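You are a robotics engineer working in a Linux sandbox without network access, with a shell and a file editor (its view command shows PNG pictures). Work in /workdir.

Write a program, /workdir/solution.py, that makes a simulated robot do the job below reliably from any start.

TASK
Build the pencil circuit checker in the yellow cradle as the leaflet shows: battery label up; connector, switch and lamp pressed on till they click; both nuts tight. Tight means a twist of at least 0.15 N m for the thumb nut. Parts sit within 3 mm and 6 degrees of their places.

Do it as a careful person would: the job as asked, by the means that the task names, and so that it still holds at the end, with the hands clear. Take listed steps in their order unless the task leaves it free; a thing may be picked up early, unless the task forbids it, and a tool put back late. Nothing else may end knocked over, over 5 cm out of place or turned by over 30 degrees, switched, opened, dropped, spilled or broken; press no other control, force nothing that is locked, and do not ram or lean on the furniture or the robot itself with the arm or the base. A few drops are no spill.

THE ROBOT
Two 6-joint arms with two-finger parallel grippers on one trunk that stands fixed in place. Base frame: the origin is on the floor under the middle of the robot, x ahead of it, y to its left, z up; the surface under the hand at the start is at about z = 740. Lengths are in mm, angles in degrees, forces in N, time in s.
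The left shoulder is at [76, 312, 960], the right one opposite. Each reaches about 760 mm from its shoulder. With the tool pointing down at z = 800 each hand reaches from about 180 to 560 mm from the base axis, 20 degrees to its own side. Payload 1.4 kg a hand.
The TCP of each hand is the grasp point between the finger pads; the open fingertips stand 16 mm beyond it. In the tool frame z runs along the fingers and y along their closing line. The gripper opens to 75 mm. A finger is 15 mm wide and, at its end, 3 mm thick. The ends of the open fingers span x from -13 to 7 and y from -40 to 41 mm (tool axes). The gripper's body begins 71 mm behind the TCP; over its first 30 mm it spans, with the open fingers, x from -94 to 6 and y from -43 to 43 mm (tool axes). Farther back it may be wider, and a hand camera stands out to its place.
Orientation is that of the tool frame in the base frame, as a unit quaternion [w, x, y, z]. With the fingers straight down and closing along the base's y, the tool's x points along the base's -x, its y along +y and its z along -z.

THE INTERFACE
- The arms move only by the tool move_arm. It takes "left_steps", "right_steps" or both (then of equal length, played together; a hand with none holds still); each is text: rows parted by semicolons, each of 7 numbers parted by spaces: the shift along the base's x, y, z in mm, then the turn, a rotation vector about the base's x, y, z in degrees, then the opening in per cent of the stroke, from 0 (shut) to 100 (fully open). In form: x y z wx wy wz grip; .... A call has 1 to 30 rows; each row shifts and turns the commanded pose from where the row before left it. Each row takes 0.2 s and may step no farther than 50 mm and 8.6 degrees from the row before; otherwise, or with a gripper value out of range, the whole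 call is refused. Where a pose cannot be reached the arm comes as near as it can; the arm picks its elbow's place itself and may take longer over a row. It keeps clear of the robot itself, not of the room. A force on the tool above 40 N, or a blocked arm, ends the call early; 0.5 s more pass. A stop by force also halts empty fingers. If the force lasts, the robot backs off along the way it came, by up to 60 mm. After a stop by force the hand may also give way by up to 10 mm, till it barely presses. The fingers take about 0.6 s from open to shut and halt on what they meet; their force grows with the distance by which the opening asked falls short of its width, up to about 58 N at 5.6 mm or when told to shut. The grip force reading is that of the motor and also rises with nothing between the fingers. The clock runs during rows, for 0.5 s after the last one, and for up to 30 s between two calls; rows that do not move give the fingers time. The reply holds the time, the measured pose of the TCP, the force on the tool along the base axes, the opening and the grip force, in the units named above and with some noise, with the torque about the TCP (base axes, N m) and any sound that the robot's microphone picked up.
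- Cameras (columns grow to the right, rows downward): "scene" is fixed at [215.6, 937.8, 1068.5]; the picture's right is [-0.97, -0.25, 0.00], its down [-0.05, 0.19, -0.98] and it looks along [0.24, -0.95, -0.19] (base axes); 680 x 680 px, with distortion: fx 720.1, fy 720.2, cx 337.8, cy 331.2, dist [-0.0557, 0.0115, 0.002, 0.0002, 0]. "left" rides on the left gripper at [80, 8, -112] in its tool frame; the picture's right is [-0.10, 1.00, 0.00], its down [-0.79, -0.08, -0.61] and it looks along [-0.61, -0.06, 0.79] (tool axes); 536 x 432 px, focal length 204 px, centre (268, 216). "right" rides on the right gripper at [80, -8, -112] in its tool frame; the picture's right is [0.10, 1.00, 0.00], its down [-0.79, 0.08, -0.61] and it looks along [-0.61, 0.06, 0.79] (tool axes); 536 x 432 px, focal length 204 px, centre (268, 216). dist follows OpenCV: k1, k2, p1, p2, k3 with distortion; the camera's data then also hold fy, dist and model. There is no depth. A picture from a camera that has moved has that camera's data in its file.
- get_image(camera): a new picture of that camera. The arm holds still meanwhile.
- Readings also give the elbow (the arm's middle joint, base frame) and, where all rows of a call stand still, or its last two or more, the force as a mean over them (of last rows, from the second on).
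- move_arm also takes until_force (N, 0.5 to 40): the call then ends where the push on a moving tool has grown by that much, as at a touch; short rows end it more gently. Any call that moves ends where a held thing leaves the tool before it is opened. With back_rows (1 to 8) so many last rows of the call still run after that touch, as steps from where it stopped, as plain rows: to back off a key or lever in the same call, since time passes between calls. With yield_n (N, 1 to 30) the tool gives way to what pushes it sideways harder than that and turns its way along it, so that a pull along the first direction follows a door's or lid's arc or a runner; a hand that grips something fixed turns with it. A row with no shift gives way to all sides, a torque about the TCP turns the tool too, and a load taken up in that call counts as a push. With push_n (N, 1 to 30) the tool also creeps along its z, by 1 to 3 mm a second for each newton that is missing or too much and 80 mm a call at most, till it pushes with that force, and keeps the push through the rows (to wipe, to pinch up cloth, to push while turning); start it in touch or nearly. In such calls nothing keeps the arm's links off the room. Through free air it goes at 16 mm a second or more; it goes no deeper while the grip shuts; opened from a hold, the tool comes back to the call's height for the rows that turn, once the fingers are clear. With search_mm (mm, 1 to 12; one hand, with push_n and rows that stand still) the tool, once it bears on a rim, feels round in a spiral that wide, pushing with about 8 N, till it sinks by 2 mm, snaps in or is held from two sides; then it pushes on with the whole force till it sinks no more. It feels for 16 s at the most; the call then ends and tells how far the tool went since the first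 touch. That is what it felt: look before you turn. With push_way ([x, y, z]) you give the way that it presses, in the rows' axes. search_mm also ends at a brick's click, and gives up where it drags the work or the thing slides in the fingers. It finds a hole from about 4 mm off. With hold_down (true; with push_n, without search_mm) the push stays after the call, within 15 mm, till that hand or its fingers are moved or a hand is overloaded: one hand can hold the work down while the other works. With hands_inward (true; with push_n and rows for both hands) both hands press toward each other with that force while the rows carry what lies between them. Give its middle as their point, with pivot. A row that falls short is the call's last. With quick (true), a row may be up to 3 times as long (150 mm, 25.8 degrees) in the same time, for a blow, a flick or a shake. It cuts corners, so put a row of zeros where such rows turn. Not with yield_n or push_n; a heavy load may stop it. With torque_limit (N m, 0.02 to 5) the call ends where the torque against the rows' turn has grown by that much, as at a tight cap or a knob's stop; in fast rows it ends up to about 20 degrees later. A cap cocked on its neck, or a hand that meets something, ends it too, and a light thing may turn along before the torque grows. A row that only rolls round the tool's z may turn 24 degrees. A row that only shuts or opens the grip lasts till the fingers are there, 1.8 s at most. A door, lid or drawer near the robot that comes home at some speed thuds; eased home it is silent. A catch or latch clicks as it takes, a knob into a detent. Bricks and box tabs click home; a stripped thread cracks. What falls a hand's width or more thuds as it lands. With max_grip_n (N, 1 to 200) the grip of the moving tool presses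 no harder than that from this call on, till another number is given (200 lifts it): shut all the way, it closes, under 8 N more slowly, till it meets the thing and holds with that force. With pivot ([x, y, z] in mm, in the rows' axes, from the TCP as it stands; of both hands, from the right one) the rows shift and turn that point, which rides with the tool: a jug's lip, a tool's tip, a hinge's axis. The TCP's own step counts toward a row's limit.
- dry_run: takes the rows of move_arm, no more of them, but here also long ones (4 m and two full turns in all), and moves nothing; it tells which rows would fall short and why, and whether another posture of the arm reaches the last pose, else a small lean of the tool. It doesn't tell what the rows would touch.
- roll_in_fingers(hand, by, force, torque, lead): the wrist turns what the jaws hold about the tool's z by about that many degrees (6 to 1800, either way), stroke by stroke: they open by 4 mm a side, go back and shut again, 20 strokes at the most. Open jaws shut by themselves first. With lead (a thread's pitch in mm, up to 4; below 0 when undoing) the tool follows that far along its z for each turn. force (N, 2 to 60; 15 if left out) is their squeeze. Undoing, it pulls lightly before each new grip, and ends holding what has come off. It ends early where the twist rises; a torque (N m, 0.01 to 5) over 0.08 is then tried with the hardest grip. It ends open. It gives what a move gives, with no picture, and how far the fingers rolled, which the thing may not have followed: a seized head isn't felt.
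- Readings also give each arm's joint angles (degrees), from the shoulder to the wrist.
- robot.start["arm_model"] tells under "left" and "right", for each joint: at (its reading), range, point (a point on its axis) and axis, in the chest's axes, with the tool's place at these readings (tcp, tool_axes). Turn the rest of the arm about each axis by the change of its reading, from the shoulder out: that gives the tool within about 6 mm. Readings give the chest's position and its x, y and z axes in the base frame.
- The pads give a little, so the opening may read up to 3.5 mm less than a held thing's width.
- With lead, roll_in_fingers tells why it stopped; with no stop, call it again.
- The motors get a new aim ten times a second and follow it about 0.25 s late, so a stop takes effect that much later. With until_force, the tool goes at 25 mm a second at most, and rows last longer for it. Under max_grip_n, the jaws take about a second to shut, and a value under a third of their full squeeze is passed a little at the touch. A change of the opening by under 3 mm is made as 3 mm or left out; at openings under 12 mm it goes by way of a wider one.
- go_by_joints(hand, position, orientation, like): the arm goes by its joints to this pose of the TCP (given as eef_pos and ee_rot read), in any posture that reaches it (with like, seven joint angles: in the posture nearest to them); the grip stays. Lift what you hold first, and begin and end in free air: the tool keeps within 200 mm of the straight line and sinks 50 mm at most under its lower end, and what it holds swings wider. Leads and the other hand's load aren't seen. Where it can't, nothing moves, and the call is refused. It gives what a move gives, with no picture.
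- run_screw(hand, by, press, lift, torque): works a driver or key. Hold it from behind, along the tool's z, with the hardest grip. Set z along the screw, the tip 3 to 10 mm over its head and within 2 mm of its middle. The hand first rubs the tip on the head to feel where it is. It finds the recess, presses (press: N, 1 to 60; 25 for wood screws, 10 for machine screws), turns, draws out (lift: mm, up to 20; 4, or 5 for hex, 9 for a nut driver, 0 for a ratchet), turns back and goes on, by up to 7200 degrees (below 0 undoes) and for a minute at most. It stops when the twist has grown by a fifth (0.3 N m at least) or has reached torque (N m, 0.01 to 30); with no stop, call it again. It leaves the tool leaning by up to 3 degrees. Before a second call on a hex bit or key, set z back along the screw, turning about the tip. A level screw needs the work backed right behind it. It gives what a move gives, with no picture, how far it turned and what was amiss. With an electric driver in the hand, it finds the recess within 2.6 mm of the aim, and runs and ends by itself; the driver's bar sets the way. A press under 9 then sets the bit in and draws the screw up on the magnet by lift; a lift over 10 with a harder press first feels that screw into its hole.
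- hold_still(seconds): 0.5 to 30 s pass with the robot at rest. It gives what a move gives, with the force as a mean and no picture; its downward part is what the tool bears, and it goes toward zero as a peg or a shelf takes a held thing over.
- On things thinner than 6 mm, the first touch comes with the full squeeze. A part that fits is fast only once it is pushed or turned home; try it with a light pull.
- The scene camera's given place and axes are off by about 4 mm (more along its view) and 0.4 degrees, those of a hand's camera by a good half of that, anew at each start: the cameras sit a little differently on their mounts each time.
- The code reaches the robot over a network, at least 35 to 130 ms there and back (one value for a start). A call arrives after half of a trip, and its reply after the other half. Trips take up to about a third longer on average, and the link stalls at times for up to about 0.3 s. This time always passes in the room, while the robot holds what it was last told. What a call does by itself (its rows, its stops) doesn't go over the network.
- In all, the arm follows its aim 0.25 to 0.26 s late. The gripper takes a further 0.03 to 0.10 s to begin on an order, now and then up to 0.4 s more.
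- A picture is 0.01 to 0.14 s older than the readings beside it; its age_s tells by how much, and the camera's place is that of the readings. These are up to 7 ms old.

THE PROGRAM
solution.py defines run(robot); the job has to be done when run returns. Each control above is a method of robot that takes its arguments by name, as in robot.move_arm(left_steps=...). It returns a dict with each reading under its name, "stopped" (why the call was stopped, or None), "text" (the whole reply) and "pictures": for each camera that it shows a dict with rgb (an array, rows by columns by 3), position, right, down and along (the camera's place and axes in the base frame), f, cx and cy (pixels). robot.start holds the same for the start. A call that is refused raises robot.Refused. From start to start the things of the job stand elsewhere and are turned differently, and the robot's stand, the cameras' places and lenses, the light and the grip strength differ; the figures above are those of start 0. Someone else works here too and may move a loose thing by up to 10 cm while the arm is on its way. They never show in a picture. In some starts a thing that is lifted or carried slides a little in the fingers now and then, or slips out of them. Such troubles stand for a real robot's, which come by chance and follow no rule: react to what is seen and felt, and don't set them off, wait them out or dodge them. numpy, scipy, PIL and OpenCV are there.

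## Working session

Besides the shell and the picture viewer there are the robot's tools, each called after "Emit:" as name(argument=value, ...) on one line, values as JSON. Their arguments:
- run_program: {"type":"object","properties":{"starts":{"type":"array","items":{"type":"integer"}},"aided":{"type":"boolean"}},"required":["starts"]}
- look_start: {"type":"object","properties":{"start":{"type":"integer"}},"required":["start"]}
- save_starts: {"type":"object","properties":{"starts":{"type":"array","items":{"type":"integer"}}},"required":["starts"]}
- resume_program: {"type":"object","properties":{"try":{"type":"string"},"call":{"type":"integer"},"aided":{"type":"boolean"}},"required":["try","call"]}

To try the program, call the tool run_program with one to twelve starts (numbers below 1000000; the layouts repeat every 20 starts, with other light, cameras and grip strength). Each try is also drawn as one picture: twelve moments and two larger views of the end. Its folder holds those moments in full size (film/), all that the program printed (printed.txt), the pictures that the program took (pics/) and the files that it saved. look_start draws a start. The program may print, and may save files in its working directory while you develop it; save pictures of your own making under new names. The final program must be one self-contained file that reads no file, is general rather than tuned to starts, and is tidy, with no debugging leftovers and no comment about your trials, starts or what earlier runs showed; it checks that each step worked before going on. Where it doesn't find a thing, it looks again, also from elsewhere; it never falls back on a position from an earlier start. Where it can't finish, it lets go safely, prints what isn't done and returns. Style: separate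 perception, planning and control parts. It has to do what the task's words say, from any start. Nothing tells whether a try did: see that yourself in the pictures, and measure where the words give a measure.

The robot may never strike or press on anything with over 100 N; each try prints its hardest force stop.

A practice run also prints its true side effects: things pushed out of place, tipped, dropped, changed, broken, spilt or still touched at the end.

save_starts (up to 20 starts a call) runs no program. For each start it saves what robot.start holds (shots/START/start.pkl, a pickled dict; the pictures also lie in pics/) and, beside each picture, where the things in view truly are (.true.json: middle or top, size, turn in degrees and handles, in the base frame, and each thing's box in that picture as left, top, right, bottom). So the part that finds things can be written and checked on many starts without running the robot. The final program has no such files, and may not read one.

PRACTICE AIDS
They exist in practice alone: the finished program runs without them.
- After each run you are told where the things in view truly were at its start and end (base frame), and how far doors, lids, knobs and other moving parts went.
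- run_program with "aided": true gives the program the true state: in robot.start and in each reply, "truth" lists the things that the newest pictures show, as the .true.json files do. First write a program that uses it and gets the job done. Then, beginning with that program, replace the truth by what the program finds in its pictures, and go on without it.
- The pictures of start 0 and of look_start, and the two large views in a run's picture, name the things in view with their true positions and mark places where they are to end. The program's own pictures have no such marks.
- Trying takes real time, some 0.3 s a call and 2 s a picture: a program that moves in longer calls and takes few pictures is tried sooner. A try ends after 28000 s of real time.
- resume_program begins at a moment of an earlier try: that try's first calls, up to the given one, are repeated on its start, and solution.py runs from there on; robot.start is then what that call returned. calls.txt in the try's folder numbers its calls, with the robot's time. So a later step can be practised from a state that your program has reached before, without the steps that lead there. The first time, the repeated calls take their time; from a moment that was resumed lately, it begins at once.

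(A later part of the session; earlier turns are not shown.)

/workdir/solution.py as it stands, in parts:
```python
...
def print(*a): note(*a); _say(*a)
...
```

View /workdir/v/last032.png

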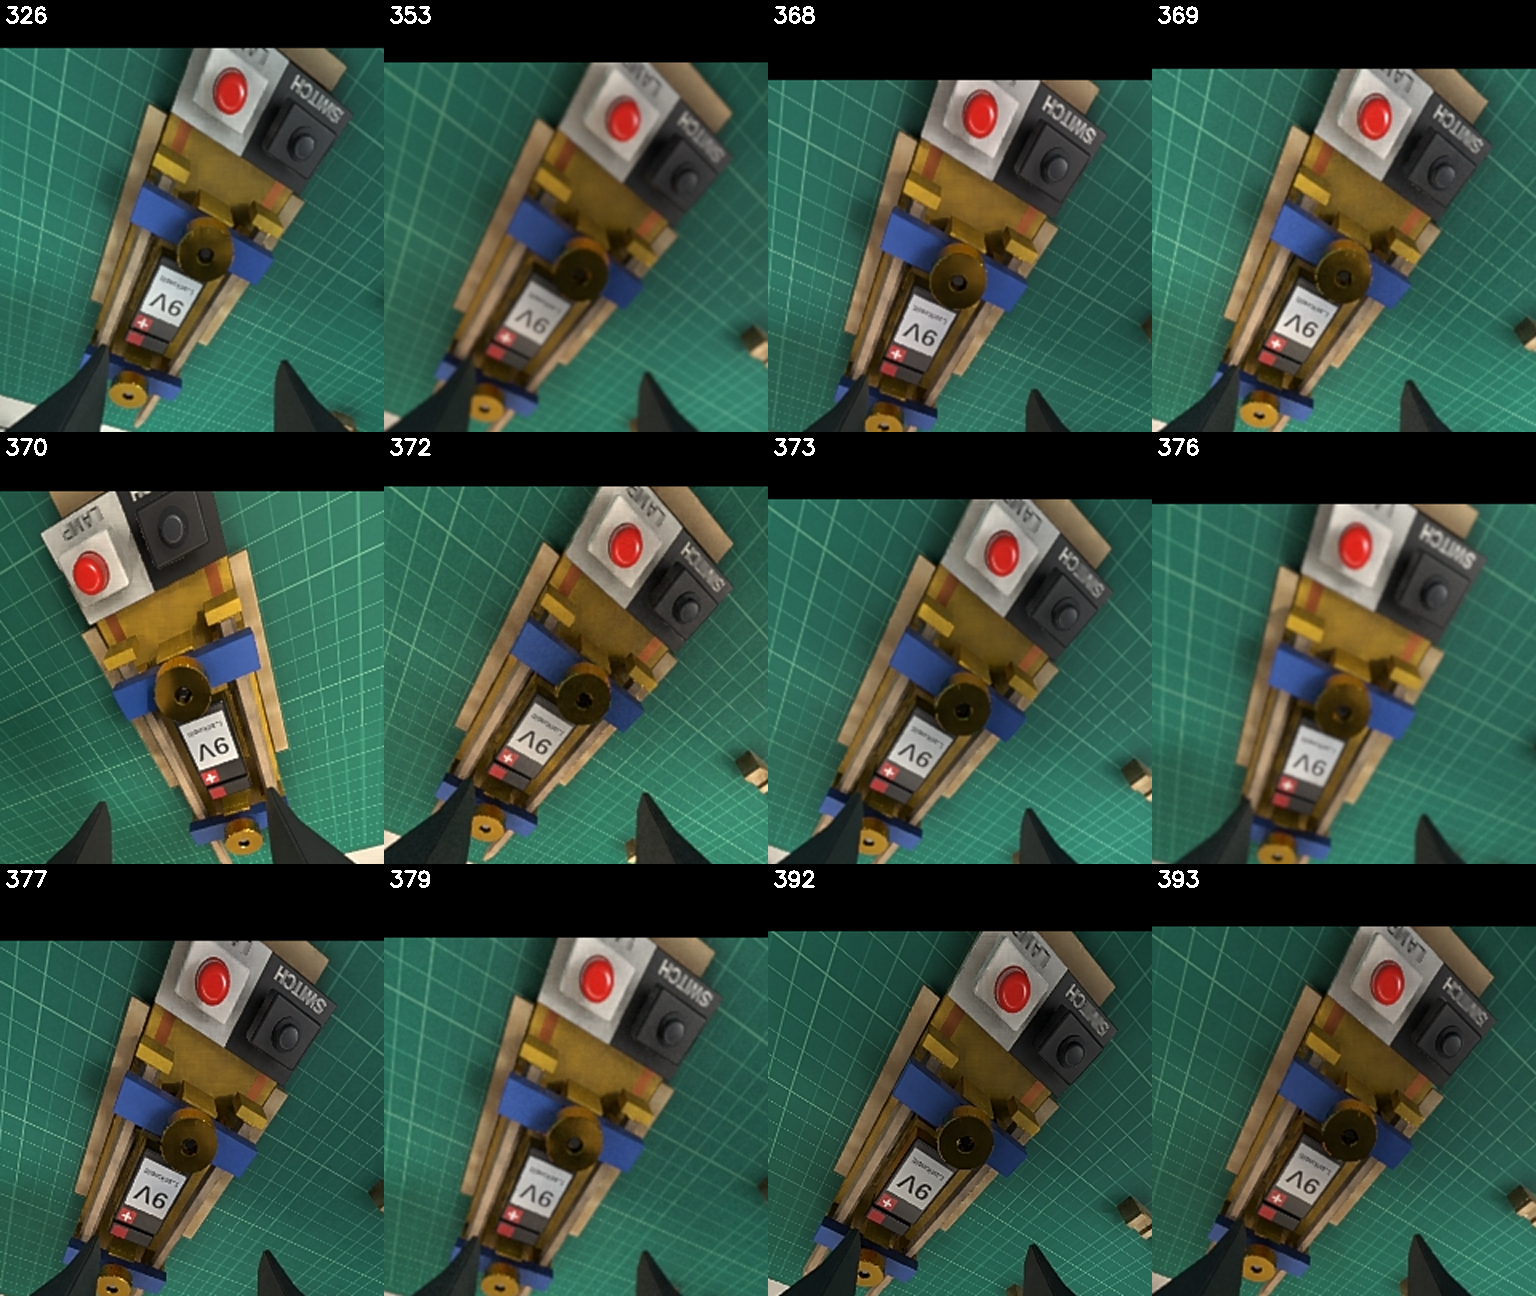

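```bash
cd /workdir && ls && grep -n "def misgiving" -A48 src/*.py | cut -c1-190
```

```text
__pycache__
build.sh
dev
final.sh
pics
runs
shots
solution.py
src
start0
tab.py
tr.sh
trace.txt
v
src/g_plan.py:155:    def misgiving(self, hand, tool, place):
src/g_plan.py-156-        """A cost for a pose that is close to the robot's body, or hides a place behind it, or has failed before."""
src/g_plan.py-157-        (platform, *trunk), to_base = TORSO, inv(self.bench.base)
src/g_plan.py-158-        sightline = apply(to_base, np.linspace((tool @ hand.mount)[:3, 3], place, 30))
src/g_plan.py-159-        blind = max(0.0, 9 - min(solid.distance(sightline).min() for solid in TORSO))
src/g_plan.py-160-        cramped = (max(0.0, 65 - min(solid.distance(sightline)[0] for solid in trunk))
src/g_plan.py-161-                   + max(0.0, 12 - platform.distance(apply(to_base @ tool, GRIPPER_CORNERS)).min()))
src/g_plan.py-162-        failures = sum(max(0.0, 1 - norm(np.delete(step_between(tool, failed), 2)) / 30) for failed in hand.failures)
src/g_plan.py-163-        return 6 * blind + cramped / 2 + 15 * failures
src/g_plan.py-164-
src/g_plan.py-165-    def choose(self, thing, ways, costs, final):
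src/g_plan.py-166-        """The best transfer that touches nothing, given the costs of the ways of putting the thing down."""
src/g_plan.py-167-        grips, sources = grips_for(thing.kind), [thing.frame @ twin for twin in thing.kind.twins]
src/g_plan.py-168-        picks = self.holds(thing.kind, sources) + [grip.cost for grip in grips]
src/g_plan.py-169-        beside_board = [(BOARD, pose())] if support_level(thing.place) < 0 else []
src/g_plan.py-170-        obstacles = Obstacles(self.bench.obstacles(thing) + beside_board)
src/g_plan.py-171-
src/g_plan.py-172-        @functools.cache
src/g_plan.py-173-        def taking(source, grip):
src/g_plan.py-174-            return min((obstacles.crowding([sources[source]], grips[grip], gap) + (GAPS[0] - gap) / 2, gap)
src/g_plan.py-175-                       for gap in GAPS)
src/g_plan.py-176-
src/g_plan.py-177-        @functools.cache
src/g_plan.py-178-        def putting(way, grip):
src/g_plan.py-179-            return obstacles.crowding(ways[way], grips[grip], GAPS[-1] - 2)
src/g_plan.py-180-
src/g_plan.py-181-        options = [(picks[source, side, grip] + costs[way, side, grip], source, way, side, grip)
src/g_plan.py-182-                   for source, side, grip in np.argwhere(np.isfinite(picks + costs.min(0)))
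src/g_plan.py-183-                   for way in np.argsort(costs[:, side, grip])[:12]]
src/g_plan.py-184-        best, least = None, np.inf
src/g_plan.py-185-        for cost, source, way, side, index in sorted(options):
src/g_plan.py-186-            if cost >= least - 0.2:
src/g_plan.py-187-                break
src/g_plan.py-188-            hand, grip, ends = self.hands[side], grips[index], (sources[source], ways[way][0])
src/g_plan.py-189-            extra, gap = taking(source, index)
src/g_plan.py-190-            if cost + extra < least:
src/g_plan.py-191-                cost += putting(way, index) + sum(self.misgiving(hand, end @ grip.tool, end[:3, 3]) for end in ends)
src/g_plan.py-192-            if cost + extra < least - 0.2:
src/g_plan.py-193-                least = cost + extra
src/g_plan.py-194-                best = Transfer(hand, grip, grip.width + gap, *ends, final, least)
src/g_plan.py-195-        note('  plan', thing.kind.name, final, '%.1f' % least, best and (best.hand.side, 'open %.0f/%.0f' % (best.opening, best.grip.width), best.grip.tool[:3, 3], 'pick z,
src/g_plan.py-196-        return best
src/g_plan.py-197-
src/g_plan.py-198-    def goal_costs(self, step):
src/g_plan.py-199-        """The awkwardness of each grip at its worst over the step's movement."""
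src/g_plan.py-200-        return np.array([self.holds(step.part.kind, way).max(0) for way in step.ways()])
src/g_plan.py-201-
src/g_plan.py-202-    def straight_in(self, thing, step):
src/g_plan.py-203-        return self.choose(thing, step.ways(), self.goal_costs(step), True)
```

```bash
cd /workdir && ./final.sh && wc -l solution.py && grep -n "#D\|truth\|note(\|open(\|pickle\|imwrite\|\.save(" solution.py | head; python3 -c "import ast;ast.parse(open('solution.py').read());print('ok')"; cp solution.py dev/final_run33.py; rm -rf dev/src_run33; cp -r src dev/src_run33
```

```text
2331 lines
undefined []
unused []
unused attr set()
2330 solution.py
ok
```

Emit:
run_program(starts=[412,413,414,415,416,417,418,419,420,423,429,430])

```text
start 412: the program ran to its end; ended at 818 s after 535 calls; force stops 0; side effects: none; picture: runs/033_start412/film.png
truly, at the start (base frame, mm): kit battery middle [374.0, 310.0, 761.0], turned -90.0 degrees; probe pencil middle [323.0, 230.0, 769.0], turned 0.0 degrees; probe pencil middle [323.0, 180.0, 769.0], turned 0.0 degrees; clamp bar middle [371.0, 131.0, 756.0], turned 15.0 degrees; clamp bar middle [426.0, 60.0, 756.0], turned -95.0 degrees; battery connector middle [275.0, 310.0, 759.0], turned -90.0 degrees; thumb nut middle [219.0, -81.0, 759.0], turned 22.0 degrees; thumb nut middle [344.0, -106.0, 759.0], turned -15.0 degrees; plug-in switch middle [428.0, -210.0, 765.0], turned 131.0 degrees; plug-in lamp middle [471.0, -188.0, 767.0], turned -150.0 degrees; checker cradle middle [303.0, 55.0, 773.0], turned -90.0 degrees; green work board middle [325.0, 55.0, 755.0], turned -90.0 degrees; circuit checker leaflet middle [636.0, 21.0, 873.0], turned -94.0 degrees; pink wiping cloth middle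 [476.0, 558.0, 766.0], its own corners [[511.0, 470.0, 753.0], [499.0, 541.0, 745.0], [441.0, 681.0, 786.0], [514.0, 499.0, 777.0]], 24% lying open; grey school sock middle [296.0, 614.0, 748.0], its own corners (two of the hem, then the upper outer ends) [[331.0, 755.0, 749.0], [230.0, 620.0, 749.0], [306.0, 462.0, 750.0], [355.0, 490.0, 751.0]], the middle of its top edge [301.0, 642.0, 745.0], 100% lying open
truly, at the end (base frame, mm): kit battery middle [324.0, 55.0, 766.0], turned -91.0 degrees; probe pencil middle [355.0, 31.0, 771.0], turned -160.0 degrees; probe pencil middle [356.0, 77.0, 771.0], turned -165.0 degrees; clamp bar middle [375.0, 54.0, 779.0], turned 89.0 degrees; clamp bar middle [281.0, 55.0, 779.0], turned -91.0 degrees; battery connector middle [353.0, 54.0, 766.0], turned -91.0 degrees; thumb nut middle [375.0, 54.0, 790.0], turned -88.0 degrees; thumb nut middle [281.0, 55.0, 790.0], turned -49.0 degrees; plug-in switch middle [238.0, 71.0, 772.0], turned -91.0 degrees; plug-in lamp middle [237.0, 41.0, 775.0], turned -91.0 degrees; grey school sock middle [296.0, 614.0, 748.0], its own corners (two of the hem, then the upper outer ends) [[331.0, 755.0, 749.0], [230.0, 620.0, 749.0], [306.0, 462.0, 750.0], [355.0, 490.0, 751.0]], the middle of its top edge [301.0, 642.0, 745.0], 100% lying open; grey school sock middle [212.0, 614.0, 748.0], its own corners (two of the hem, then the upper outer ends) [[247.0, 755.0, 749.0], [146.0, 620.0, 749.0], [222.0, 462.0, 750.0], [271.0, 490.0, 751.0]], the middle of its top edge [217.0, 642.0, 745.0], 100% lying open; sock tray middle [250.0, 613.0, 746.0], turned -90.0 degrees; pink wiping cloth middle [476.0, 558.0, 766.0], its own corners [[511.0, 470.0, 753.0], [499.0, 541.0, 745.0], [441.0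, 681.0, 786.0], [514.0, 499.0, 777.0]], 24% lying open; shirt tub middle [540.0, -555.0, 775.0], turned 0.0 degrees; orange t-shirt middle [559.0, -541.0, 779.0], its own corners (two of the hem, then the upper outer ends) [[619.0, -517.0, 745.0], [568.0, -564.0, 745.0], [451.0, -531.0, 745.0], [534.0, -502.0, 745.0]], the middle of its top edge [543.0, -519.0, 820.0], 17% lying open
The circuit checker is built.

start 413: the program ran to its end; ended at 847 s after 559 calls; force stops 0; side effects: none; picture: runs/033_start413/film.png
truly, at the start (base frame, mm): kit battery middle [374.0, 310.0, 761.0], turned -90.0 degrees; probe pencil middle [323.0, 230.0, 769.0], turned 0.0 degrees; probe pencil middle [323.0, 180.0, 769.0], turned 0.0 degrees; clamp bar middle [464.0, -59.0, 756.0], turned -88.0 degrees; clamp bar middle [419.0, 209.0, 756.0], turned -164.0 degrees; battery connector middle [275.0, 310.0, 759.0], turned -90.0 degrees; thumb nut middle [312.0, -74.0, 759.0], turned 168.0 degrees; thumb nut middle [221.0, -126.0, 759.0], turned -2.0 degrees; plug-in switch middle [216.0, -169.0, 765.0], turned -179.0 degrees; plug-in lamp middle [236.0, -265.0, 767.0], turned 57.0 degrees; checker cradle middle [303.0, 55.0, 773.0], turned -90.0 degrees; green work board middle [325.0, 55.0, 755.0], turned -90.0 degrees; circuit checker leaflet middle [616.0, 5.0, 873.0], turned -92.0 degrees; pink wiping cloth middle [476.0, 558.0, 766.0], its own corners [[511.0, 470.0, 753.0], [499.0, 541.0, 745.0], [441.0, 681.0, 786.0], [514.0, 499.0, 777.0]], 24% lying open; grey school sock middle [296.0, 614.0, 748.0], its own corners (two of the hem, then the upper outer ends) [[331.0, 755.0, 749.0], [230.0, 620.0, 749.0], [306.0, 462.0, 750.0],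 [355.0, 490.0, 751.0]], the middle of its top edge [301.0, 642.0, 745.0], 100% lying open
truly, at the end (base frame, mm): kit battery middle [323.0, 54.0, 766.0], turned -91.0 degrees; probe pencil middle [356.0, 77.0, 771.0], turned 165.0 degrees; probe pencil middle [355.0, 31.0, 771.0], turned 163.0 degrees; clamp bar middle [375.0, 54.0, 779.0], turned -91.0 degrees; clamp bar middle [281.0, 54.0, 779.0], turned -91.0 degrees; battery connector middle [353.0, 54.0, 766.0], turned -91.0 degrees; thumb nut middle [281.0, 55.0, 790.0], turned 158.0 degrees; thumb nut middle [375.0, 54.0, 790.0], turned 82.0 degrees; plug-in switch middle [237.0, 70.0, 772.0], turned -90.0 degrees; grey school sock middle [296.0, 614.0, 748.0], its own corners (two of the hem, then the upper outer ends) [[331.0, 755.0, 749.0], [230.0, 620.0, 749.0], [306.0, 462.0, 750.0], [355.0, 490.0, 751.0]], the middle of its top edge [301.0, 642.0, 745.0], 100% lying open; grey school sock middle [212.0, 614.0, 748.0], its own corners (two of the hem, then the upper outer ends) [[247.0, 755.0, 749.0], [146.0, 620.0, 749.0], [222.0, 462.0, 750.0], [271.0, 490.0, 751.0]], the middle of its top edge [217.0, 642.0, 745.0], 100% lying open; sock tray middle [250.0, 613.0, 746.0], turned -90.0 degrees; pink wiping cloth middle [476.0, 558.0, 766.0], its own corners [[511.0, 470.0, 753.0], [499.0, 541.0, 745.0], [441.0, 681.0, 786.0], [514.0, 499.0, 777.0]], 24% lying open; washing tray middle [495.0, 613.0, 757.0], turned -90.0 degrees; shirt tub middle [540.0, -555.0, 775.0], turned 0.0 degrees; orange t-shirt middle [559.0, -541.0, 779.0], its own corners (two of the hem, then the upper outer ends) [[619.0, -517.0, 745.0], [568.0, -564.0, 745.0], [451.0, -531.0, 745.0], [534.0, -502.0, 745.0]], the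 middle of its top edge [543.0, -519.0, 820.0], 17% lying open
The circuit checker is built.

start 414: the program ran to its end; ended at 1006 s after 662 calls; force stops 0; side effects: none; picture: runs/033_start414/film.png
truly, at the start (base frame, mm): kit battery middle [524.0, 260.0, 761.0], turned -90.0 degrees; probe pencil middle [473.0, 180.0, 769.0], turned -1.0 degrees; probe pencil middle [473.0, 130.0, 769.0], turned -1.0 degrees; clamp bar middle [568.0, 53.0, 756.0], turned -82.0 degrees; clamp bar middle [356.0, -93.0, 756.0], turned -34.0 degrees; battery connector middle [425.0, 260.0, 759.0], turned -90.0 degrees; thumb nut middle [343.0, -16.0, 759.0], turned -168.0 degrees; thumb nut middle [360.0, -147.0, 759.0], turned 58.0 degrees; plug-in switch middle [377.0, -279.0, 765.0], turned -178.0 degrees; plug-in lamp middle [496.0, -304.0, 767.0], turned 18.0 degrees; checker cradle middle [453.0, 5.0, 773.0], turned -90.0 degrees; green work board middle [475.0, 5.0, 755.0], turned -90.0 degrees; grey school sock middle [362.0, 564.0, 748.0], its own corners (two of the hem, then the upper outer ends) [[397.0, 706.0, 749.0], [296.0, 570.0, 749.0], [372.0, 412.0, 750.0], [421.0, 440.0, 751.0]], the middle of its top edge [366.0, 592.0, 745.0], 100% lying open; grey school sock middle [446.0, 564.0, 748.0], its own corners (two of the hem, then the upper outer ends) [[481.0, 706.0, 749.0], [380.0, 570.0, 749.0], [456.0, 412.0, 750.0], [505.0, 440.0, 751.0]], the middle of its top edge [450.0, 592.0, 745.0], 100% lying open; sock tray middle [400.0, 563.0, 746.0], turned -90.0 degrees
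truly, at the end (base frame, mm): kit battery middle [474.0, 5.0, 766.0], turned -91.0 degrees; probe pencil middle [505.0, -19.0, 771.0], turned -168.0 degrees; probe pencil middle [506.0, 27.0, 771.0], turned -171.0 degrees; clamp bar middle [432.0, 6.0, 779.0], turned -91.0 degrees; clamp bar middle [525.0, 4.0, 779.0], turned -89.0 degrees; battery connector middle [503.0, 4.0, 766.0], turned -91.0 degrees; thumb nut middle [431.0, 5.0, 790.0], turned 118.0 degrees; thumb nut middle [525.0, 4.0, 790.0], turned 85.0 degrees; plug-in switch middle [387.0, 20.0, 772.0], turned -90.0 degrees; plug-in lamp middle [387.0, -10.0, 774.0], turned 90.0 degrees; grey school sock middle [362.0, 564.0, 748.0], its own corners (two of the hem, then the upper outer ends) [[397.0, 706.0, 749.0], [296.0, 570.0, 749.0], [372.0, 412.0, 750.0], [421.0, 440.0, 751.0]], the middle of its top edge [366.0, 592.0, 745.0], 100% lying open; sock tray middle [400.0, 563.0, 746.0], turned -90.0 degrees; grey school sock middle [446.0, 564.0, 748.0], its own corners (two of the hem, then the upper outer ends) [[481.0, 706.0, 749.0], [380.0, 570.0, 749.0], [456.0, 412.0, 750.0], [505.0, 440.0, 751.0]], the middle of its top edge [450.0, 592.0, 745.0], 100% lying open; pink wiping cloth middle [626.0, 509.0, 766.0], its own corners [[660.0, 421.0, 753.0], [649.0, 491.0, 745.0], [591.0, 631.0, 786.0], [664.0, 450.0, 777.0]], 24% lying open
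The circuit checker is built.

start 415: the program ran to its end; ended at 1070 s after 750 calls; force stops 0; side effects: none; picture: runs/033_start415/film.png
truly, at the start (base frame, mm): kit battery middle [474.0, 210.0, 761.0], turned -90.0 degrees; probe pencil middle [423.0, 130.0, 769.0], turned -4.0 degrees; probe pencil middle [423.0, 80.0, 769.0], turned -4.0 degrees; clamp bar middle [547.0, -90.0, 756.0], turned 29.0 degrees; clamp bar middle [319.0, -144.0, 756.0], turned -81.0 degrees; battery connector middle [375.0, 210.0, 759.0], turned -90.0 degrees; thumb nut middle [511.0, 10.0, 759.0], turned -165.0 degrees; thumb nut middle [389.0, -204.0, 759.0], turned 9.0 degrees; plug-in switch middle [429.0, -401.0, 748.0], turned 159.0 degrees; plug-in lamp middle [307.0, -359.0, 767.0], turned 30.0 degrees; checker cradle middle [403.0, -45.0, 773.0], turned -90.0 degrees; green work board middle [425.0, -45.0, 755.0], turned -90.0 degrees; circuit checker leaflet middle [734.0, -74.0, 873.0], turned -97.0 degrees
truly, at the end (base frame, mm): kit battery middle [423.0, -45.0, 766.0], turned -91.0 degrees; probe pencil middle [455.0, -69.0, 771.0], turned -163.0 degrees; probe pencil middle [455.0, -23.0, 771.0], turned -169.0 degrees; clamp bar middle [475.0, -45.0, 779.0], turned 89.0 degrees; clamp bar middle [381.0, -45.0, 779.0], turned -91.0 degrees; battery connector middle [452.0, -45.0, 766.0], turned -91.0 degrees; thumb nut middle [475.0, -46.0, 790.0], turned 175.0 degrees; thumb nut middle [381.0, -45.0, 790.0], turned -51.0 degrees; plug-in switch middle [337.0, -30.0, 772.0], turned 90.0 degrees; plug-in lamp middle [337.0, -60.0, 775.0], turned 89.0 degrees; grey school sock middle [312.0, 514.0, 748.0], its own corners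 (two of the hem, then the upper outer ends) [[347.0, 655.0, 749.0], [246.0, 520.0, 749.0], [322.0, 362.0, 750.0], [371.0, 390.0, 751.0]], the middle of its top edge [317.0, 542.0, 745.0], 100% lying open; sock tray middle [350.0, 513.0, 746.0], turned -90.0 degrees; grey school sock middle [396.0, 514.0, 748.0], its own corners (two of the hem, then the upper outer ends) [[431.0, 655.0, 749.0], [330.0, 520.0, 749.0], [406.0, 362.0, 750.0], [455.0, 390.0, 751.0]], the middle of its top edge [401.0, 542.0, 745.0], 100% lying open; pink wiping cloth middle [576.0, 458.0, 766.0], its own corners [[611.0, 370.0, 753.0], [599.0, 441.0, 745.0], [541.0, 581.0, 786.0], [614.0, 399.0, 777.0]], 24% lying open; washing tray middle [595.0, 513.0, 757.0], turned -90.0 degrees
The circuit checker is built.

start 416: the program ran to its end; ended at 737 s after 496 calls; force stops 0; side effects: none; picture: runs/033_start416/film.png
truly, at the start (base frame, mm): kit battery middle [424.0, 160.0, 761.0], turned -90.0 degrees; probe pencil middle [373.0, 80.0, 769.0], turned 1.0 degrees; probe pencil middle [373.0, 30.0, 769.0], turned 1.0 degrees; clamp bar middle [479.0, -174.0, 756.0], turned 36.0 degrees; clamp bar middle [389.0, -185.0, 756.0], turned 68.0 degrees; battery connector middle [325.0, 160.0, 759.0], turned -90.0 degrees; thumb nut middle [240.0, -204.0, 759.0], turned -99.0 degrees; thumb nut middle [338.0, -262.0, 759.0], turned 124.0 degrees; plug-in switch middle [395.0, -354.0, 765.0], turned 29.0 degrees; plug-in lamp middle [498.0, -385.0, 767.0], turned 36.0 degrees; checker cradle middle [353.0, -95.0, 773.0], turned -90.0 degrees; green work board middle [375.0, -95.0, 755.0], turned -90.0 degrees; circuit checker leaflet middle [676.0, -137.0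, 873.0], turned -100.0 degrees
truly, at the end (base frame, mm): kit battery middle [373.0, -95.0, 766.0], turned -90.0 degrees; probe pencil middle [405.0, -72.0, 771.0], turned -178.0 degrees; probe pencil middle [405.0, -118.0, 771.0], turned -178.0 degrees; clamp bar middle [425.0, -95.0, 779.0], turned -91.0 degrees; clamp bar middle [331.0, -95.0, 779.0], turned 89.0 degrees; battery connector middle [403.0, -95.0, 766.0], turned -90.0 degrees; thumb nut middle [425.0, -95.0, 790.0], turned -67.0 degrees; thumb nut middle [331.0, -95.0, 790.0], turned -96.0 degrees; plug-in switch middle [287.0, -80.0, 772.0], turned 90.0 degrees; plug-in lamp middle [287.0, -110.0, 775.0], turned 90.0 degrees; grey school sock middle [262.0, 464.0, 748.0], its own corners (two of the hem, then the upper outer ends) [[297.0, 605.0, 749.0], [196.0, 470.0, 749.0], [272.0, 312.0, 750.0], [321.0, 340.0, 751.0]], the middle of its top edge [267.0, 492.0, 745.0], 100% lying open; sock tray middle [300.0, 463.0, 746.0], turned -90.0 degrees; grey school sock middle [346.0, 464.0, 748.0], its own corners (two of the hem, then the upper outer ends) [[381.0, 605.0, 749.0], [280.0, 470.0, 749.0], [356.0, 312.0, 750.0], [405.0, 340.0, 751.0]], the middle of its top edge [351.0, 492.0, 745.0], 100% lying open; pink wiping cloth middle [526.0, 408.0, 766.0], its own corners [[561.0, 320.0, 753.0], [549.0, 391.0, 745.0], [491.0, 531.0, 786.0], [564.0, 349.0, 777.0]], 24% lying open; washing tray middle [545.0, 463.0, 757.0], turned -90.0 degrees; checker cradle middle [353.0, -95.0, 773.0], turned -90.0 degrees
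The circuit checker is built.

start 417: the program ran to its end; ended at 877 s after 582 calls; force stops 0; side effects: none; picture: runs/033_start417/film.png
truly, at the start (base frame, mm): kit battery middle [424.0, 210.0, 761.0], turned -90.0 degrees; probe pencil middle [373.0, 130.0, 769.0], turned -1.0 degrees; probe pencil middle [373.0, 80.0, 769.0], turned -1.0 degrees; clamp bar middle [498.0, -65.0, 756.0], turned 154.0 degrees; clamp bar middle [503.0, 17.0, 756.0], turned -110.0 degrees; battery connector middle [325.0, 210.0, 759.0], turned -90.0 degrees; thumb nut middle [390.0, -163.0, 759.0], turned -140.0 degrees; thumb nut middle [243.0, -200.0, 759.0], turned -111.0 degrees; plug-in switch middle [453.0, -316.0, 765.0], turned -95.0 degrees; plug-in lamp middle [404.0, -392.0, 756.0], turned -23.0 degrees; checker cradle middle [353.0, -45.0, 773.0], turned -90.0 degrees; green work board middle [375.0, -45.0, 755.0], turned -90.0 degrees; circuit checker leaflet middle [681.0, -101.0, 873.0], turned -89.0 degrees; grey school sock middle [346.0, 514.0, 748.0], its own corners (two of the hem, then the upper outer ends) [[381.0, 655.0, 749.0], [280.0, 520.0, 749.0], [356.0, 362.0, 750.0], [405.0, 390.0, 751.0]], the middle of its top edge [351.0, 542.0, 745.0], 100% lying open; grey school sock middle [262.0, 514.0, 748.0], its own corners (two of the hem, then the upper outer ends) [[297.0, 655.0, 749.0], [196.0, 520.0, 749.0], [272.0, 362.0, 750.0], [321.0, 390.0, 751.0]], the middle of its top edge [267.0, 542.0, 745.0], 100% lying open; pink wiping cloth middle [526.0, 458.0, 766.0], its own corners [[561.0, 370.0, 753.0], [549.0, 441.0, 745.0], [491.0, 581.0, 786.0], [564.0, 399.0, 777.0]], 24% lying open
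truly, at the end (base frame, mm): kit battery middle [374.0, -45.0, 766.0], turned -91.0 degrees; probe pencil middle [405.0, -69.0, 771.0], turned 172.0 degrees; probe pencil middle [406.0, -23.0, 771.0], turned 173.0 degrees; clamp bar middle [331.0, -45.0, 779.0], turned 89.0 degrees; clamp bar middle [425.0, -46.0, 779.0], turned -91.0 degrees; battery connector middle [403.0, -46.0, 766.0], turned -91.0 degrees; thumb nut middle [331.0, -45.0, 790.0], turned -145.0 degrees; thumb nut middle [425.0, -46.0, 790.0], turned 22.0 degrees; plug-in switch middle [287.0, -30.0, 772.0], turned 89.0 degrees; plug-in lamp middle [287.0, -60.0, 775.0], turned -91.0 degrees; grey school sock middle [262.0, 514.0, 748.0], its own corners (two of the hem, then the upper outer ends) [[297.0, 655.0, 749.0], [196.0, 520.0, 749.0], [272.0, 362.0, 750.0], [321.0, 390.0, 751.0]], the middle of its top edge [267.0, 542.0, 745.0], 100% lying open; sock tray middle [300.0, 513.0, 746.0], turned -90.0 degrees; grey school sock middle [346.0, 514.0, 748.0], its own corners (two of the hem, then the upper outer ends) [[381.0, 655.0, 749.0], [280.0, 520.0, 749.0], [356.0, 362.0, 750.0], [405.0, 390.0, 751.0]], the middle of its top edge [351.0, 542.0, 745.0], 100% lying open; pink wiping cloth middle [526.0, 458.0, 766.0], its own corners [[561.0, 370.0, 753.0], [549.0, 441.0, 745.0], [491.0, 581.0, 786.0], [564.0, 399.0, 777.0]], 24% lying open; washing tray middle [545.0, 513.0, 757.0], turned -90.0 degrees; blue wiping cloth middle [545.0, 600.0, 762.0], its own corners [[589.0, 583.0, 745.0], [533.0, 509.0, 746.0], [530.0, 638.0, 775.0], [603.0, 686.0, 757.0]], 24% lying open
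The circuit checker is built.

start 418: the program ran to its end; ended at 964 s after 613 calls; force stops 0; side effects: none; picture: runs/033_start418/film.png
truly, at the start (base frame, mm): kit battery middle [474.0, 260.0, 761.0], turned -90.0 degrees; probe pencil middle [423.0, 180.0, 769.0], turned -1.0 degrees; probe pencil middle [423.0, 130.0, 769.0], turned -1.0 degrees; clamp bar middle [535.0, -5.0, 756.0], turned 4.0 degrees; clamp bar middle [479.0, -61.0, 756.0], turned -156.0 degrees; battery connector middle [375.0, 260.0, 759.0], turned -90.0 degrees; thumb nut middle [288.0, -59.0, 759.0], turned -129.0 degrees; thumb nut middle [470.0, -155.0, 759.0], turned 176.0 degrees; plug-in switch middle [303.0, -290.0, 765.0], turned -91.0 degrees; plug-in lamp middle [546.0, -262.0, 767.0], turned -155.0 degrees; grey school sock middle [312.0, 564.0, 748.0], its own corners (two of the hem, then the upper outer ends) [[347.0, 706.0, 749.0], [246.0, 570.0, 749.0], [322.0, 412.0, 750.0], [371.0, 440.0, 751.0]], the middle of its top edge [316.0, 592.0, 745.0], 100% lying open; sock tray middle [350.0, 563.0, 746.0], turned -90.0 degrees; grey school sock middle [396.0, 564.0, 748.0], its own corners (two of the hem, then the upper outer ends) [[431.0, 706.0, 749.0], [330.0, 570.0, 749.0], [406.0, 412.0, 750.0], [455.0, 440.0, 751.0]], the middle of its top edge [400.0, 592.0, 745.0], 100% lying open; checker cradle middle [403.0, 5.0, 773.0], turned -90.0 degrees; green work board middle [425.0, 5.0, 755.0], turned -90.0 degrees; pink wiping cloth middle [576.0, 509.0, 766.0], its own corners [[610.0, 421.0, 753.0], [599.0, 491.0, 745.0], [541.0, 631.0, 786.0], [614.0, 449.0, 777.0]], 24% lying open
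truly, at the end (base frame, mm): kit battery middle [423.0, 5.0, 766.0], turned -90.0 degrees; probe pencil middle [455.0, 28.0, 771.0], turned -180.0 degrees; probe pencil middle [455.0, -18.0, 771.0], turned -180.0 degrees; clamp bar middle [381.0, 6.0, 779.0], turned -91.0 degrees; clamp bar middle [475.0, 5.0, 779.0], turned -91.0 degrees; battery connector middle [453.0, 5.0, 766.0], turned -90.0 degrees; thumb nut middle [381.0, 5.0, 790.0], turned 21.0 degrees; thumb nut middle [475.0, 5.0, 790.0], turned -174.0 degrees; plug-in switch middle [337.0, 21.0, 772.0], turned -90.0 degrees; plug-in lamp middle [337.0, -10.0, 775.0], turned 90.0 degrees; grey school sock middle [312.0, 564.0, 748.0], its own corners (two of the hem, then the upper outer ends) [[347.0, 706.0, 749.0], [246.0, 570.0, 749.0], [322.0, 412.0, 750.0], [371.0, 440.0, 751.0]], the middle of its top edge [316.0, 592.0, 745.0], 100% lying open; sock tray middle [350.0, 563.0, 746.0], turned -90.0 degrees; grey school sock middle [396.0, 564.0, 748.0], its own corners (two of the hem, then the upper outer ends) [[431.0, 706.0, 749.0], [330.0, 570.0, 749.0], [406.0, 412.0, 750.0], [455.0, 440.0, 751.0]], the middle of its top edge [400.0, 592.0, 745.0], 100% lying open; pink wiping cloth middle [576.0, 509.0, 766.0], its own corners [[610.0, 421.0, 753.0], [599.0, 491.0, 745.0], [541.0, 631.0, 786.0], [614.0, 449.0, 777.0]], 24% lying open; washing tray middle [595.0, 563.0, 757.0], turned -90.0 degrees
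The circuit checker is built.

start 419: the program ran to its end; ended at 793 s after 519 calls; force stops 0; side effects: none; picture: runs/033_start419/film.png
truly, at the start (base frame, mm): kit battery middle [424.0, 210.0, 761.0], turned -90.0 degrees; probe pencil middle [373.0, 130.0, 769.0], turned -4.0 degrees; probe pencil middle [373.0, 80.0, 769.0], turned -4.0 degrees; clamp bar middle [250.0, -178.0, 756.0], turned -11.0 degrees; clamp bar middle [507.0, -166.0, 756.0], turned -123.0 degrees; battery connector middle [325.0, 210.0, 759.0], turned -90.0 degrees; thumb nut middle [494.0, 51.0, 759.0], turned -80.0 degrees; thumb nut middle [327.0, -207.0, 759.0], turned 47.0 degrees; plug-in switch middle [276.0, -363.0, 765.0], turned 100.0 degrees; plug-in lamp middle [266.0, -270.0, 767.0], turned 10.0 degrees; checker cradle middle [353.0, -45.0, 773.0], turned -90.0 degrees; green work board middle [375.0, -45.0, 755.0], turned -90.0 degrees; circuit checker leaflet middle [688.0, -63.0, 873.0], turned -101.0 degrees
truly, at the end (base frame, mm): kit battery middle [373.0, -45.0, 766.0], turned -91.0 degrees; probe pencil middle [406.0, -22.0, 771.0], turned 177.0 degrees; probe pencil middle [405.0, -68.0, 771.0], turned 177.0 degrees; clamp bar middle [331.0, -44.0, 779.0], turned -91.0 degrees; clamp bar middle [425.0, -46.0, 779.0], turned -91.0 degrees; battery connector middle [403.0, -46.0, 766.0], turned -91.0 degrees; thumb nut middle [425.0, -46.0, 790.0], turned -129.0 degrees; thumb nut middle [331.0, -45.0, 790.0], turned -164.0 degrees; plug-in switch middle [288.0, -30.0, 772.0], turned -91.0 degrees; plug-in lamp middle [287.0, -59.0, 775.0], turned 89.0 degrees; grey school sock middle [262.0, 514.0, 748.0], its own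 corners (two of the hem, then the upper outer ends) [[297.0, 655.0, 749.0], [196.0, 520.0, 749.0], [272.0, 362.0, 750.0], [321.0, 390.0, 751.0]], the middle of its top edge [267.0, 542.0, 745.0], 100% lying open; sock tray middle [300.0, 513.0, 746.0], turned -90.0 degrees; grey school sock middle [346.0, 514.0, 748.0], its own corners (two of the hem, then the upper outer ends) [[381.0, 655.0, 749.0], [280.0, 520.0, 749.0], [356.0, 362.0, 750.0], [405.0, 390.0, 751.0]], the middle of its top edge [351.0, 542.0, 745.0], 100% lying open; pink wiping cloth middle [526.0, 458.0, 766.0], its own corners [[561.0, 370.0, 753.0], [549.0, 441.0, 745.0], [491.0, 581.0, 786.0], [564.0, 399.0, 777.0]], 24% lying open; washing tray middle [545.0, 513.0, 757.0], turned -90.0 degrees; checker cradle middle [354.0, -45.0, 773.0], turned -91.0 degrees
The circuit checker is built.

start 420: the program ran to its end; ended at 1019 s after 695 calls; force stops 0; side effects: none; picture: runs/033_start420/film.png
truly, at the start (base frame, mm): kit battery middle [574.0, 310.0, 761.0], turned -90.0 degrees; probe pencil middle [523.0, 230.0, 769.0], turned 0.0 degrees; probe pencil middle [523.0, 180.0, 769.0], turned 0.0 degrees; clamp bar middle [608.0, 148.0, 756.0], turned -160.0 degrees; clamp bar middle [571.0, -27.0, 756.0], turned 120.0 degrees; battery connector middle [475.0, 310.0, 759.0], turned -90.0 degrees; thumb nut middle [379.0, -13.0, 759.0], turned -135.0 degrees; thumb nut middle [390.0, -134.0, 759.0], turned 63.0 degrees; plug-in switch middle [441.0, -254.0, 765.0], turned 122.0 degrees; plug-in lamp middle [572.0, -270.0, 767.0], turned -27.0 degrees; checker cradle middle [503.0, 55.0, 773.0], turned -90.0 degrees; grey school sock middle [412.0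, 614.0, 748.0], its own corners (two of the hem, then the upper outer ends) [[447.0, 755.0, 749.0], [346.0, 620.0, 749.0], [422.0, 462.0, 750.0], [471.0, 490.0, 751.0]], the middle of its top edge [417.0, 642.0, 745.0], 100% lying open; green work board middle [525.0, 55.0, 755.0], turned -90.0 degrees; sock tray middle [450.0, 613.0, 746.0], turned -90.0 degrees; grey school sock middle [496.0, 614.0, 748.0], its own corners (two of the hem, then the upper outer ends) [[531.0, 755.0, 749.0], [430.0, 620.0, 749.0], [506.0, 462.0, 750.0], [555.0, 490.0, 751.0]], the middle of its top edge [501.0, 642.0, 745.0], 100% lying open
truly, at the end (base frame, mm): kit battery middle [524.0, 55.0, 766.0], turned -91.0 degrees; probe pencil middle [557.0, 77.0, 771.0], turned 175.0 degrees; probe pencil middle [555.0, 31.0, 771.0], turned 174.0 degrees; clamp bar middle [575.0, 54.0, 779.0], turned -89.0 degrees; clamp bar middle [482.0, 56.0, 779.0], turned 88.0 degrees; battery connector middle [553.0, 54.0, 766.0], turned -91.0 degrees; thumb nut middle [481.0, 55.0, 790.0], turned -136.0 degrees; thumb nut middle [575.0, 54.0, 790.0], turned 40.0 degrees; plug-in switch middle [438.0, 71.0, 772.0], turned -91.0 degrees; plug-in lamp middle [437.0, 41.0, 775.0], turned 89.0 degrees; grey school sock middle [412.0, 614.0, 748.0], its own corners (two of the hem, then the upper outer ends) [[447.0, 755.0, 749.0], [346.0, 620.0, 749.0], [422.0, 462.0, 750.0], [471.0, 490.0, 751.0]], the middle of its top edge [417.0, 642.0, 745.0], 100% lying open; sock tray middle [450.0, 613.0, 746.0], turned -90.0 degrees; grey school sock middle [496.0, 614.0, 748.0], its own corners (two of the hem, then the upper outer ends) [[531.0, 755.0, 749.0], [430.0, 620.0, 749.0], [506.0, 462.0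, 750.0], [555.0, 490.0, 751.0]], the middle of its top edge [501.0, 642.0, 745.0], 100% lying open
The circuit checker is built.

start 423: the program ran to its end; ended at 1190 s after 781 calls; force stops 0; side effects: none; picture: runs/033_start423/film.png
truly, at the start (base frame, mm): kit battery middle [524.0, 160.0, 761.0], turned -90.0 degrees; probe pencil middle [473.0, 80.0, 769.0], turned -1.0 degrees; probe pencil middle [473.0, 30.0, 769.0], turned -1.0 degrees; clamp bar middle [523.0, -2.0, 756.0], turned -49.0 degrees; clamp bar middle [456.0, -187.0, 756.0], turned -93.0 degrees; battery connector middle [425.0, 160.0, 759.0], turned -90.0 degrees; thumb nut middle [369.0, -181.0, 759.0], turned -32.0 degrees; thumb nut middle [339.0, -275.0, 759.0], turned 166.0 degrees; plug-in switch middle [645.0, -353.0, 750.0], turned -94.0 degrees; plug-in lamp middle [479.0, -361.0, 767.0], turned 141.0 degrees; grey school sock middle [362.0, 464.0, 748.0], its own corners (two of the hem, then the upper outer ends) [[397.0, 605.0, 749.0], [296.0, 470.0, 749.0], [372.0, 312.0, 750.0], [421.0, 340.0, 751.0]], the middle of its top edge [367.0, 492.0, 745.0], 100% lying open; sock tray middle [400.0, 463.0, 746.0], turned -90.0 degrees; grey school sock middle [446.0, 464.0, 748.0], its own corners (two of the hem, then the upper outer ends) [[481.0, 605.0, 749.0], [380.0, 470.0, 749.0], [456.0, 312.0, 750.0], [505.0, 340.0, 751.0]], the middle of its top edge [451.0, 492.0, 745.0], 100% lying open; checker cradle middle [454.0, -95.0, 773.0], turned -90.0 degrees; green work board middle [475.0, -95.0, 755.0], turned -90.0 degrees; pink wiping cloth middle [626.0, 408.0, 766.0], its own corners [[661.0, 320.0, 753.0], [649.0, 391.0, 745.0],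 [591.0, 531.0, 786.0], [664.0, 349.0, 777.0]], 24% lying open
truly, at the end (base frame, mm): kit battery middle [474.0, -95.0, 766.0], turned -90.0 degrees; probe pencil middle [506.0, -73.0, 771.0], turned 178.0 degrees; probe pencil middle [505.0, -119.0, 771.0], turned 177.0 degrees; clamp bar middle [432.0, -95.0, 779.0], turned -91.0 degrees; clamp bar middle [525.0, -96.0, 779.0], turned -91.0 degrees; battery connector middle [503.0, -95.0, 766.0], turned -90.0 degrees; thumb nut middle [431.0, -95.0, 790.0], turned -54.0 degrees; thumb nut middle [525.0, -95.0, 790.0], turned -39.0 degrees; plug-in switch middle [387.0, -80.0, 772.0], turned -90.0 degrees; plug-in lamp middle [387.0, -110.0, 775.0], turned -90.0 degrees; grey school sock middle [362.0, 464.0, 748.0], its own corners (two of the hem, then the upper outer ends) [[397.0, 605.0, 749.0], [296.0, 470.0, 749.0], [372.0, 312.0, 750.0], [421.0, 340.0, 751.0]], the middle of its top edge [367.0, 492.0, 745.0], 100% lying open; sock tray middle [400.0, 463.0, 746.0], turned -90.0 degrees; grey school sock middle [446.0, 464.0, 748.0], its own corners (two of the hem, then the upper outer ends) [[481.0, 605.0, 749.0], [380.0, 470.0, 749.0], [456.0, 312.0, 750.0], [505.0, 340.0, 751.0]], the middle of its top edge [451.0, 492.0, 745.0], 100% lying open; pink wiping cloth middle [626.0, 408.0, 766.0], its own corners [[661.0, 320.0, 753.0], [649.0, 391.0, 745.0], [591.0, 531.0, 786.0], [664.0, 349.0, 777.0]], 24% lying open; washing tray middle [645.0, 463.0, 757.0], turned -90.0 degrees; checker cradle middle [454.0, -95.0, 773.0], turned -90.0 degrees
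battery: stopped in row 9 (left hand): the held thing left the tool; the commanded pose is now the measured one
connector: the connector is not where it was
The circuit checker is built.

start 429: the program ran to its end; ended at 1020 s after 708 calls; force stops 0; side effects: none; picture: runs/033_start429/film.png
truly, at the start (base frame, mm): kit battery middle [424.0, 260.0, 761.0], turned -90.0 degrees; probe pencil middle [373.0, 180.0, 769.0], turned -4.0 degrees; probe pencil middle [373.0, 130.0, 769.0], turned -4.0 degrees; clamp bar middle [206.0, 44.0, 747.0], turned -89.0 degrees; clamp bar middle [497.0, 10.0, 756.0], turned 13.0 degrees; battery connector middle [325.0, 260.0, 759.0], turned -90.0 degrees; thumb nut middle [450.0, 74.0, 759.0], turned -32.0 degrees; thumb nut middle [279.0, -161.0, 759.0], turned -164.0 degrees; plug-in switch middle [310.0, -223.0, 765.0], turned -70.0 degrees; plug-in lamp middle [312.0, -297.0, 767.0], turned -153.0 degrees; checker cradle middle [353.0, 5.0, 773.0], turned -90.0 degrees; green work board middle [375.0, 5.0, 755.0], turned -90.0 degrees; circuit checker leaflet middle [671.0, -4.0, 873.0], turned -90.0 degrees
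truly, at the end (base frame, mm): kit battery middle [374.0, 5.0, 766.0], turned -90.0 degrees; probe pencil middle [405.0, -19.0, 771.0], turned 173.0 degrees; probe pencil middle [406.0, 27.0, 771.0], turned 175.0 degrees; clamp bar middle [332.0, 5.0, 779.0], turned -91.0 degrees; clamp bar middle [425.0, 4.0, 779.0], turned 89.0 degrees; battery connector middle [403.0, 5.0, 766.0], turned -90.0 degrees; thumb nut middle [331.0, 5.0, 790.0], turned -87.0 degrees; thumb nut middle [425.0, 4.0, 790.0], turned 100.0 degrees; plug-in switch middle [287.0, 20.0, 772.0], turned -90.0 degrees; plug-in lamp middle [287.0, -10.0, 775.0], turned -91.0 degrees; sock tray middle [300.0, 563.0, 746.0], turned -90.0 degrees; grey school sock middle [346.0, 564.0, 748.0], its own corners (two of the hem, then the upper outer ends) [[381.0, 706.0, 749.0], [280.0, 570.0, 749.0], [356.0, 412.0, 750.0], [405.0, 440.0, 751.0]], the middle of its top edge [350.0, 592.0, 745.0], 100% lying open; pink wiping cloth middle [526.0, 509.0, 766.0], its own corners [[560.0, 421.0, 753.0], [549.0, 491.0, 745.0], [491.0, 631.0, 786.0], [564.0, 449.0, 777.0]], 24% lying open; washing tray middle [545.0, 563.0, 757.0], turned -90.0 degrees; shirt tub middle [590.0, -605.0, 775.0], turned 0.0 degrees; orange t-shirt middle [609.0, -591.0, 779.0], its own corners (two of the hem, then the upper outer ends) [[669.0, -566.0, 745.0], [618.0, -614.0, 745.0], [501.0, -580.0, 745.0], [585.0, -552.0, 745.0]], the middle of its top edge [593.0, -569.0, 820.0], 17% lying open
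right pencil: stopped in row 12 (left hand): the held thing left the tool; the commanded pose is now the measured one
left pencil: stopped in row 8 (left hand): the held thing left the tool; the commanded pose is now the measured one
The circuit checker is built.

start 430: the program ran to its end; ended at 834 s after 531 calls; force stops 0; side effects: none; picture: runs/033_start430/film.png
truly, at the start (base frame, mm): kit battery middle [424.0, 360.0, 761.0], turned -90.0 degrees; probe pencil middle [373.0, 280.0, 769.0], turned -3.0 degrees; probe pencil middle [373.0, 230.0, 769.0], turned -3.0 degrees; clamp bar middle [436.0, 9.0, 756.0], turned 41.0 degrees; clamp bar middle [277.0, 5.0, 756.0], turned -67.0 degrees; battery connector middle [325.0, 360.0, 759.0], turned -90.0 degrees; thumb nut middle [432.0, 167.0, 759.0], turned -175.0 degrees; thumb nut middle [334.0, -63.0, 759.0], turned 75.0 degrees; plug-in switch middle [237.0, -154.0, 765.0], turned -87.0 degrees; plug-in lamp middle [256.0, -190.0, 767.0], turned -45.0 degrees; checker cradle middle [353.0, 105.0, 773.0], turned -90.0 degrees; green work board middle [375.0, 105.0, 755.0], turned -90.0 degrees; circuit checker leaflet middle [669.0, 36.0, 873.0], turned -94.0 degrees
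truly, at the end (base frame, mm): kit battery middle [373.0, 105.0, 766.0], turned -91.0 degrees; probe pencil middle [406.0, 128.0, 771.0], turned -178.0 degrees; probe pencil middle [405.0, 82.0, 771.0], turned -178.0 degrees; clamp bar middle [425.0, 104.0, 779.0], turned 89.0 degrees; clamp bar middle [331.0, 105.0, 779.0], turned -91.0 degrees; battery connector middle [403.0, 105.0, 766.0], turned -91.0 degrees; thumb nut middle [425.0, 105.0, 790.0], turned -14.0 degrees; thumb nut middle [331.0, 105.0, 790.0], turned 83.0 degrees; plug-in switch middle [287.0, 121.0, 772.0], turned -90.0 degrees; plug-in lamp middle [287.0, 91.0, 775.0], turned 90.0 degrees; sock tray middle [300.0, 663.0, 746.0], turned -90.0 degrees; checker cradle middle [354.0, 105.0, 773.0], turned -90.0 degrees; green work board middle [375.0, 105.0, 755.0], turned -90.0 degrees; shirt tub middle [590.0, -505.0, 775.0], turned 0.0 degrees; orange t-shirt middle [609.0, -491.0, 779.0], its own corners (two of the hem, then the upper outer ends) [[669.0, -466.0, 745.0], [618.0, -514.0, 745.0], [501.0, -480.0, 745.0], [584.0, -452.0, 745.0]], the middle of its top edge [593.0, -469.0, 820.0], 17% lying open; washing tray middle [545.0, 663.0, 757.0], turned -90.0 degrees
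connector: the connector is not where it was
switch: left hand out of reach, approached as far as the arm can
The circuit checker is built.
```

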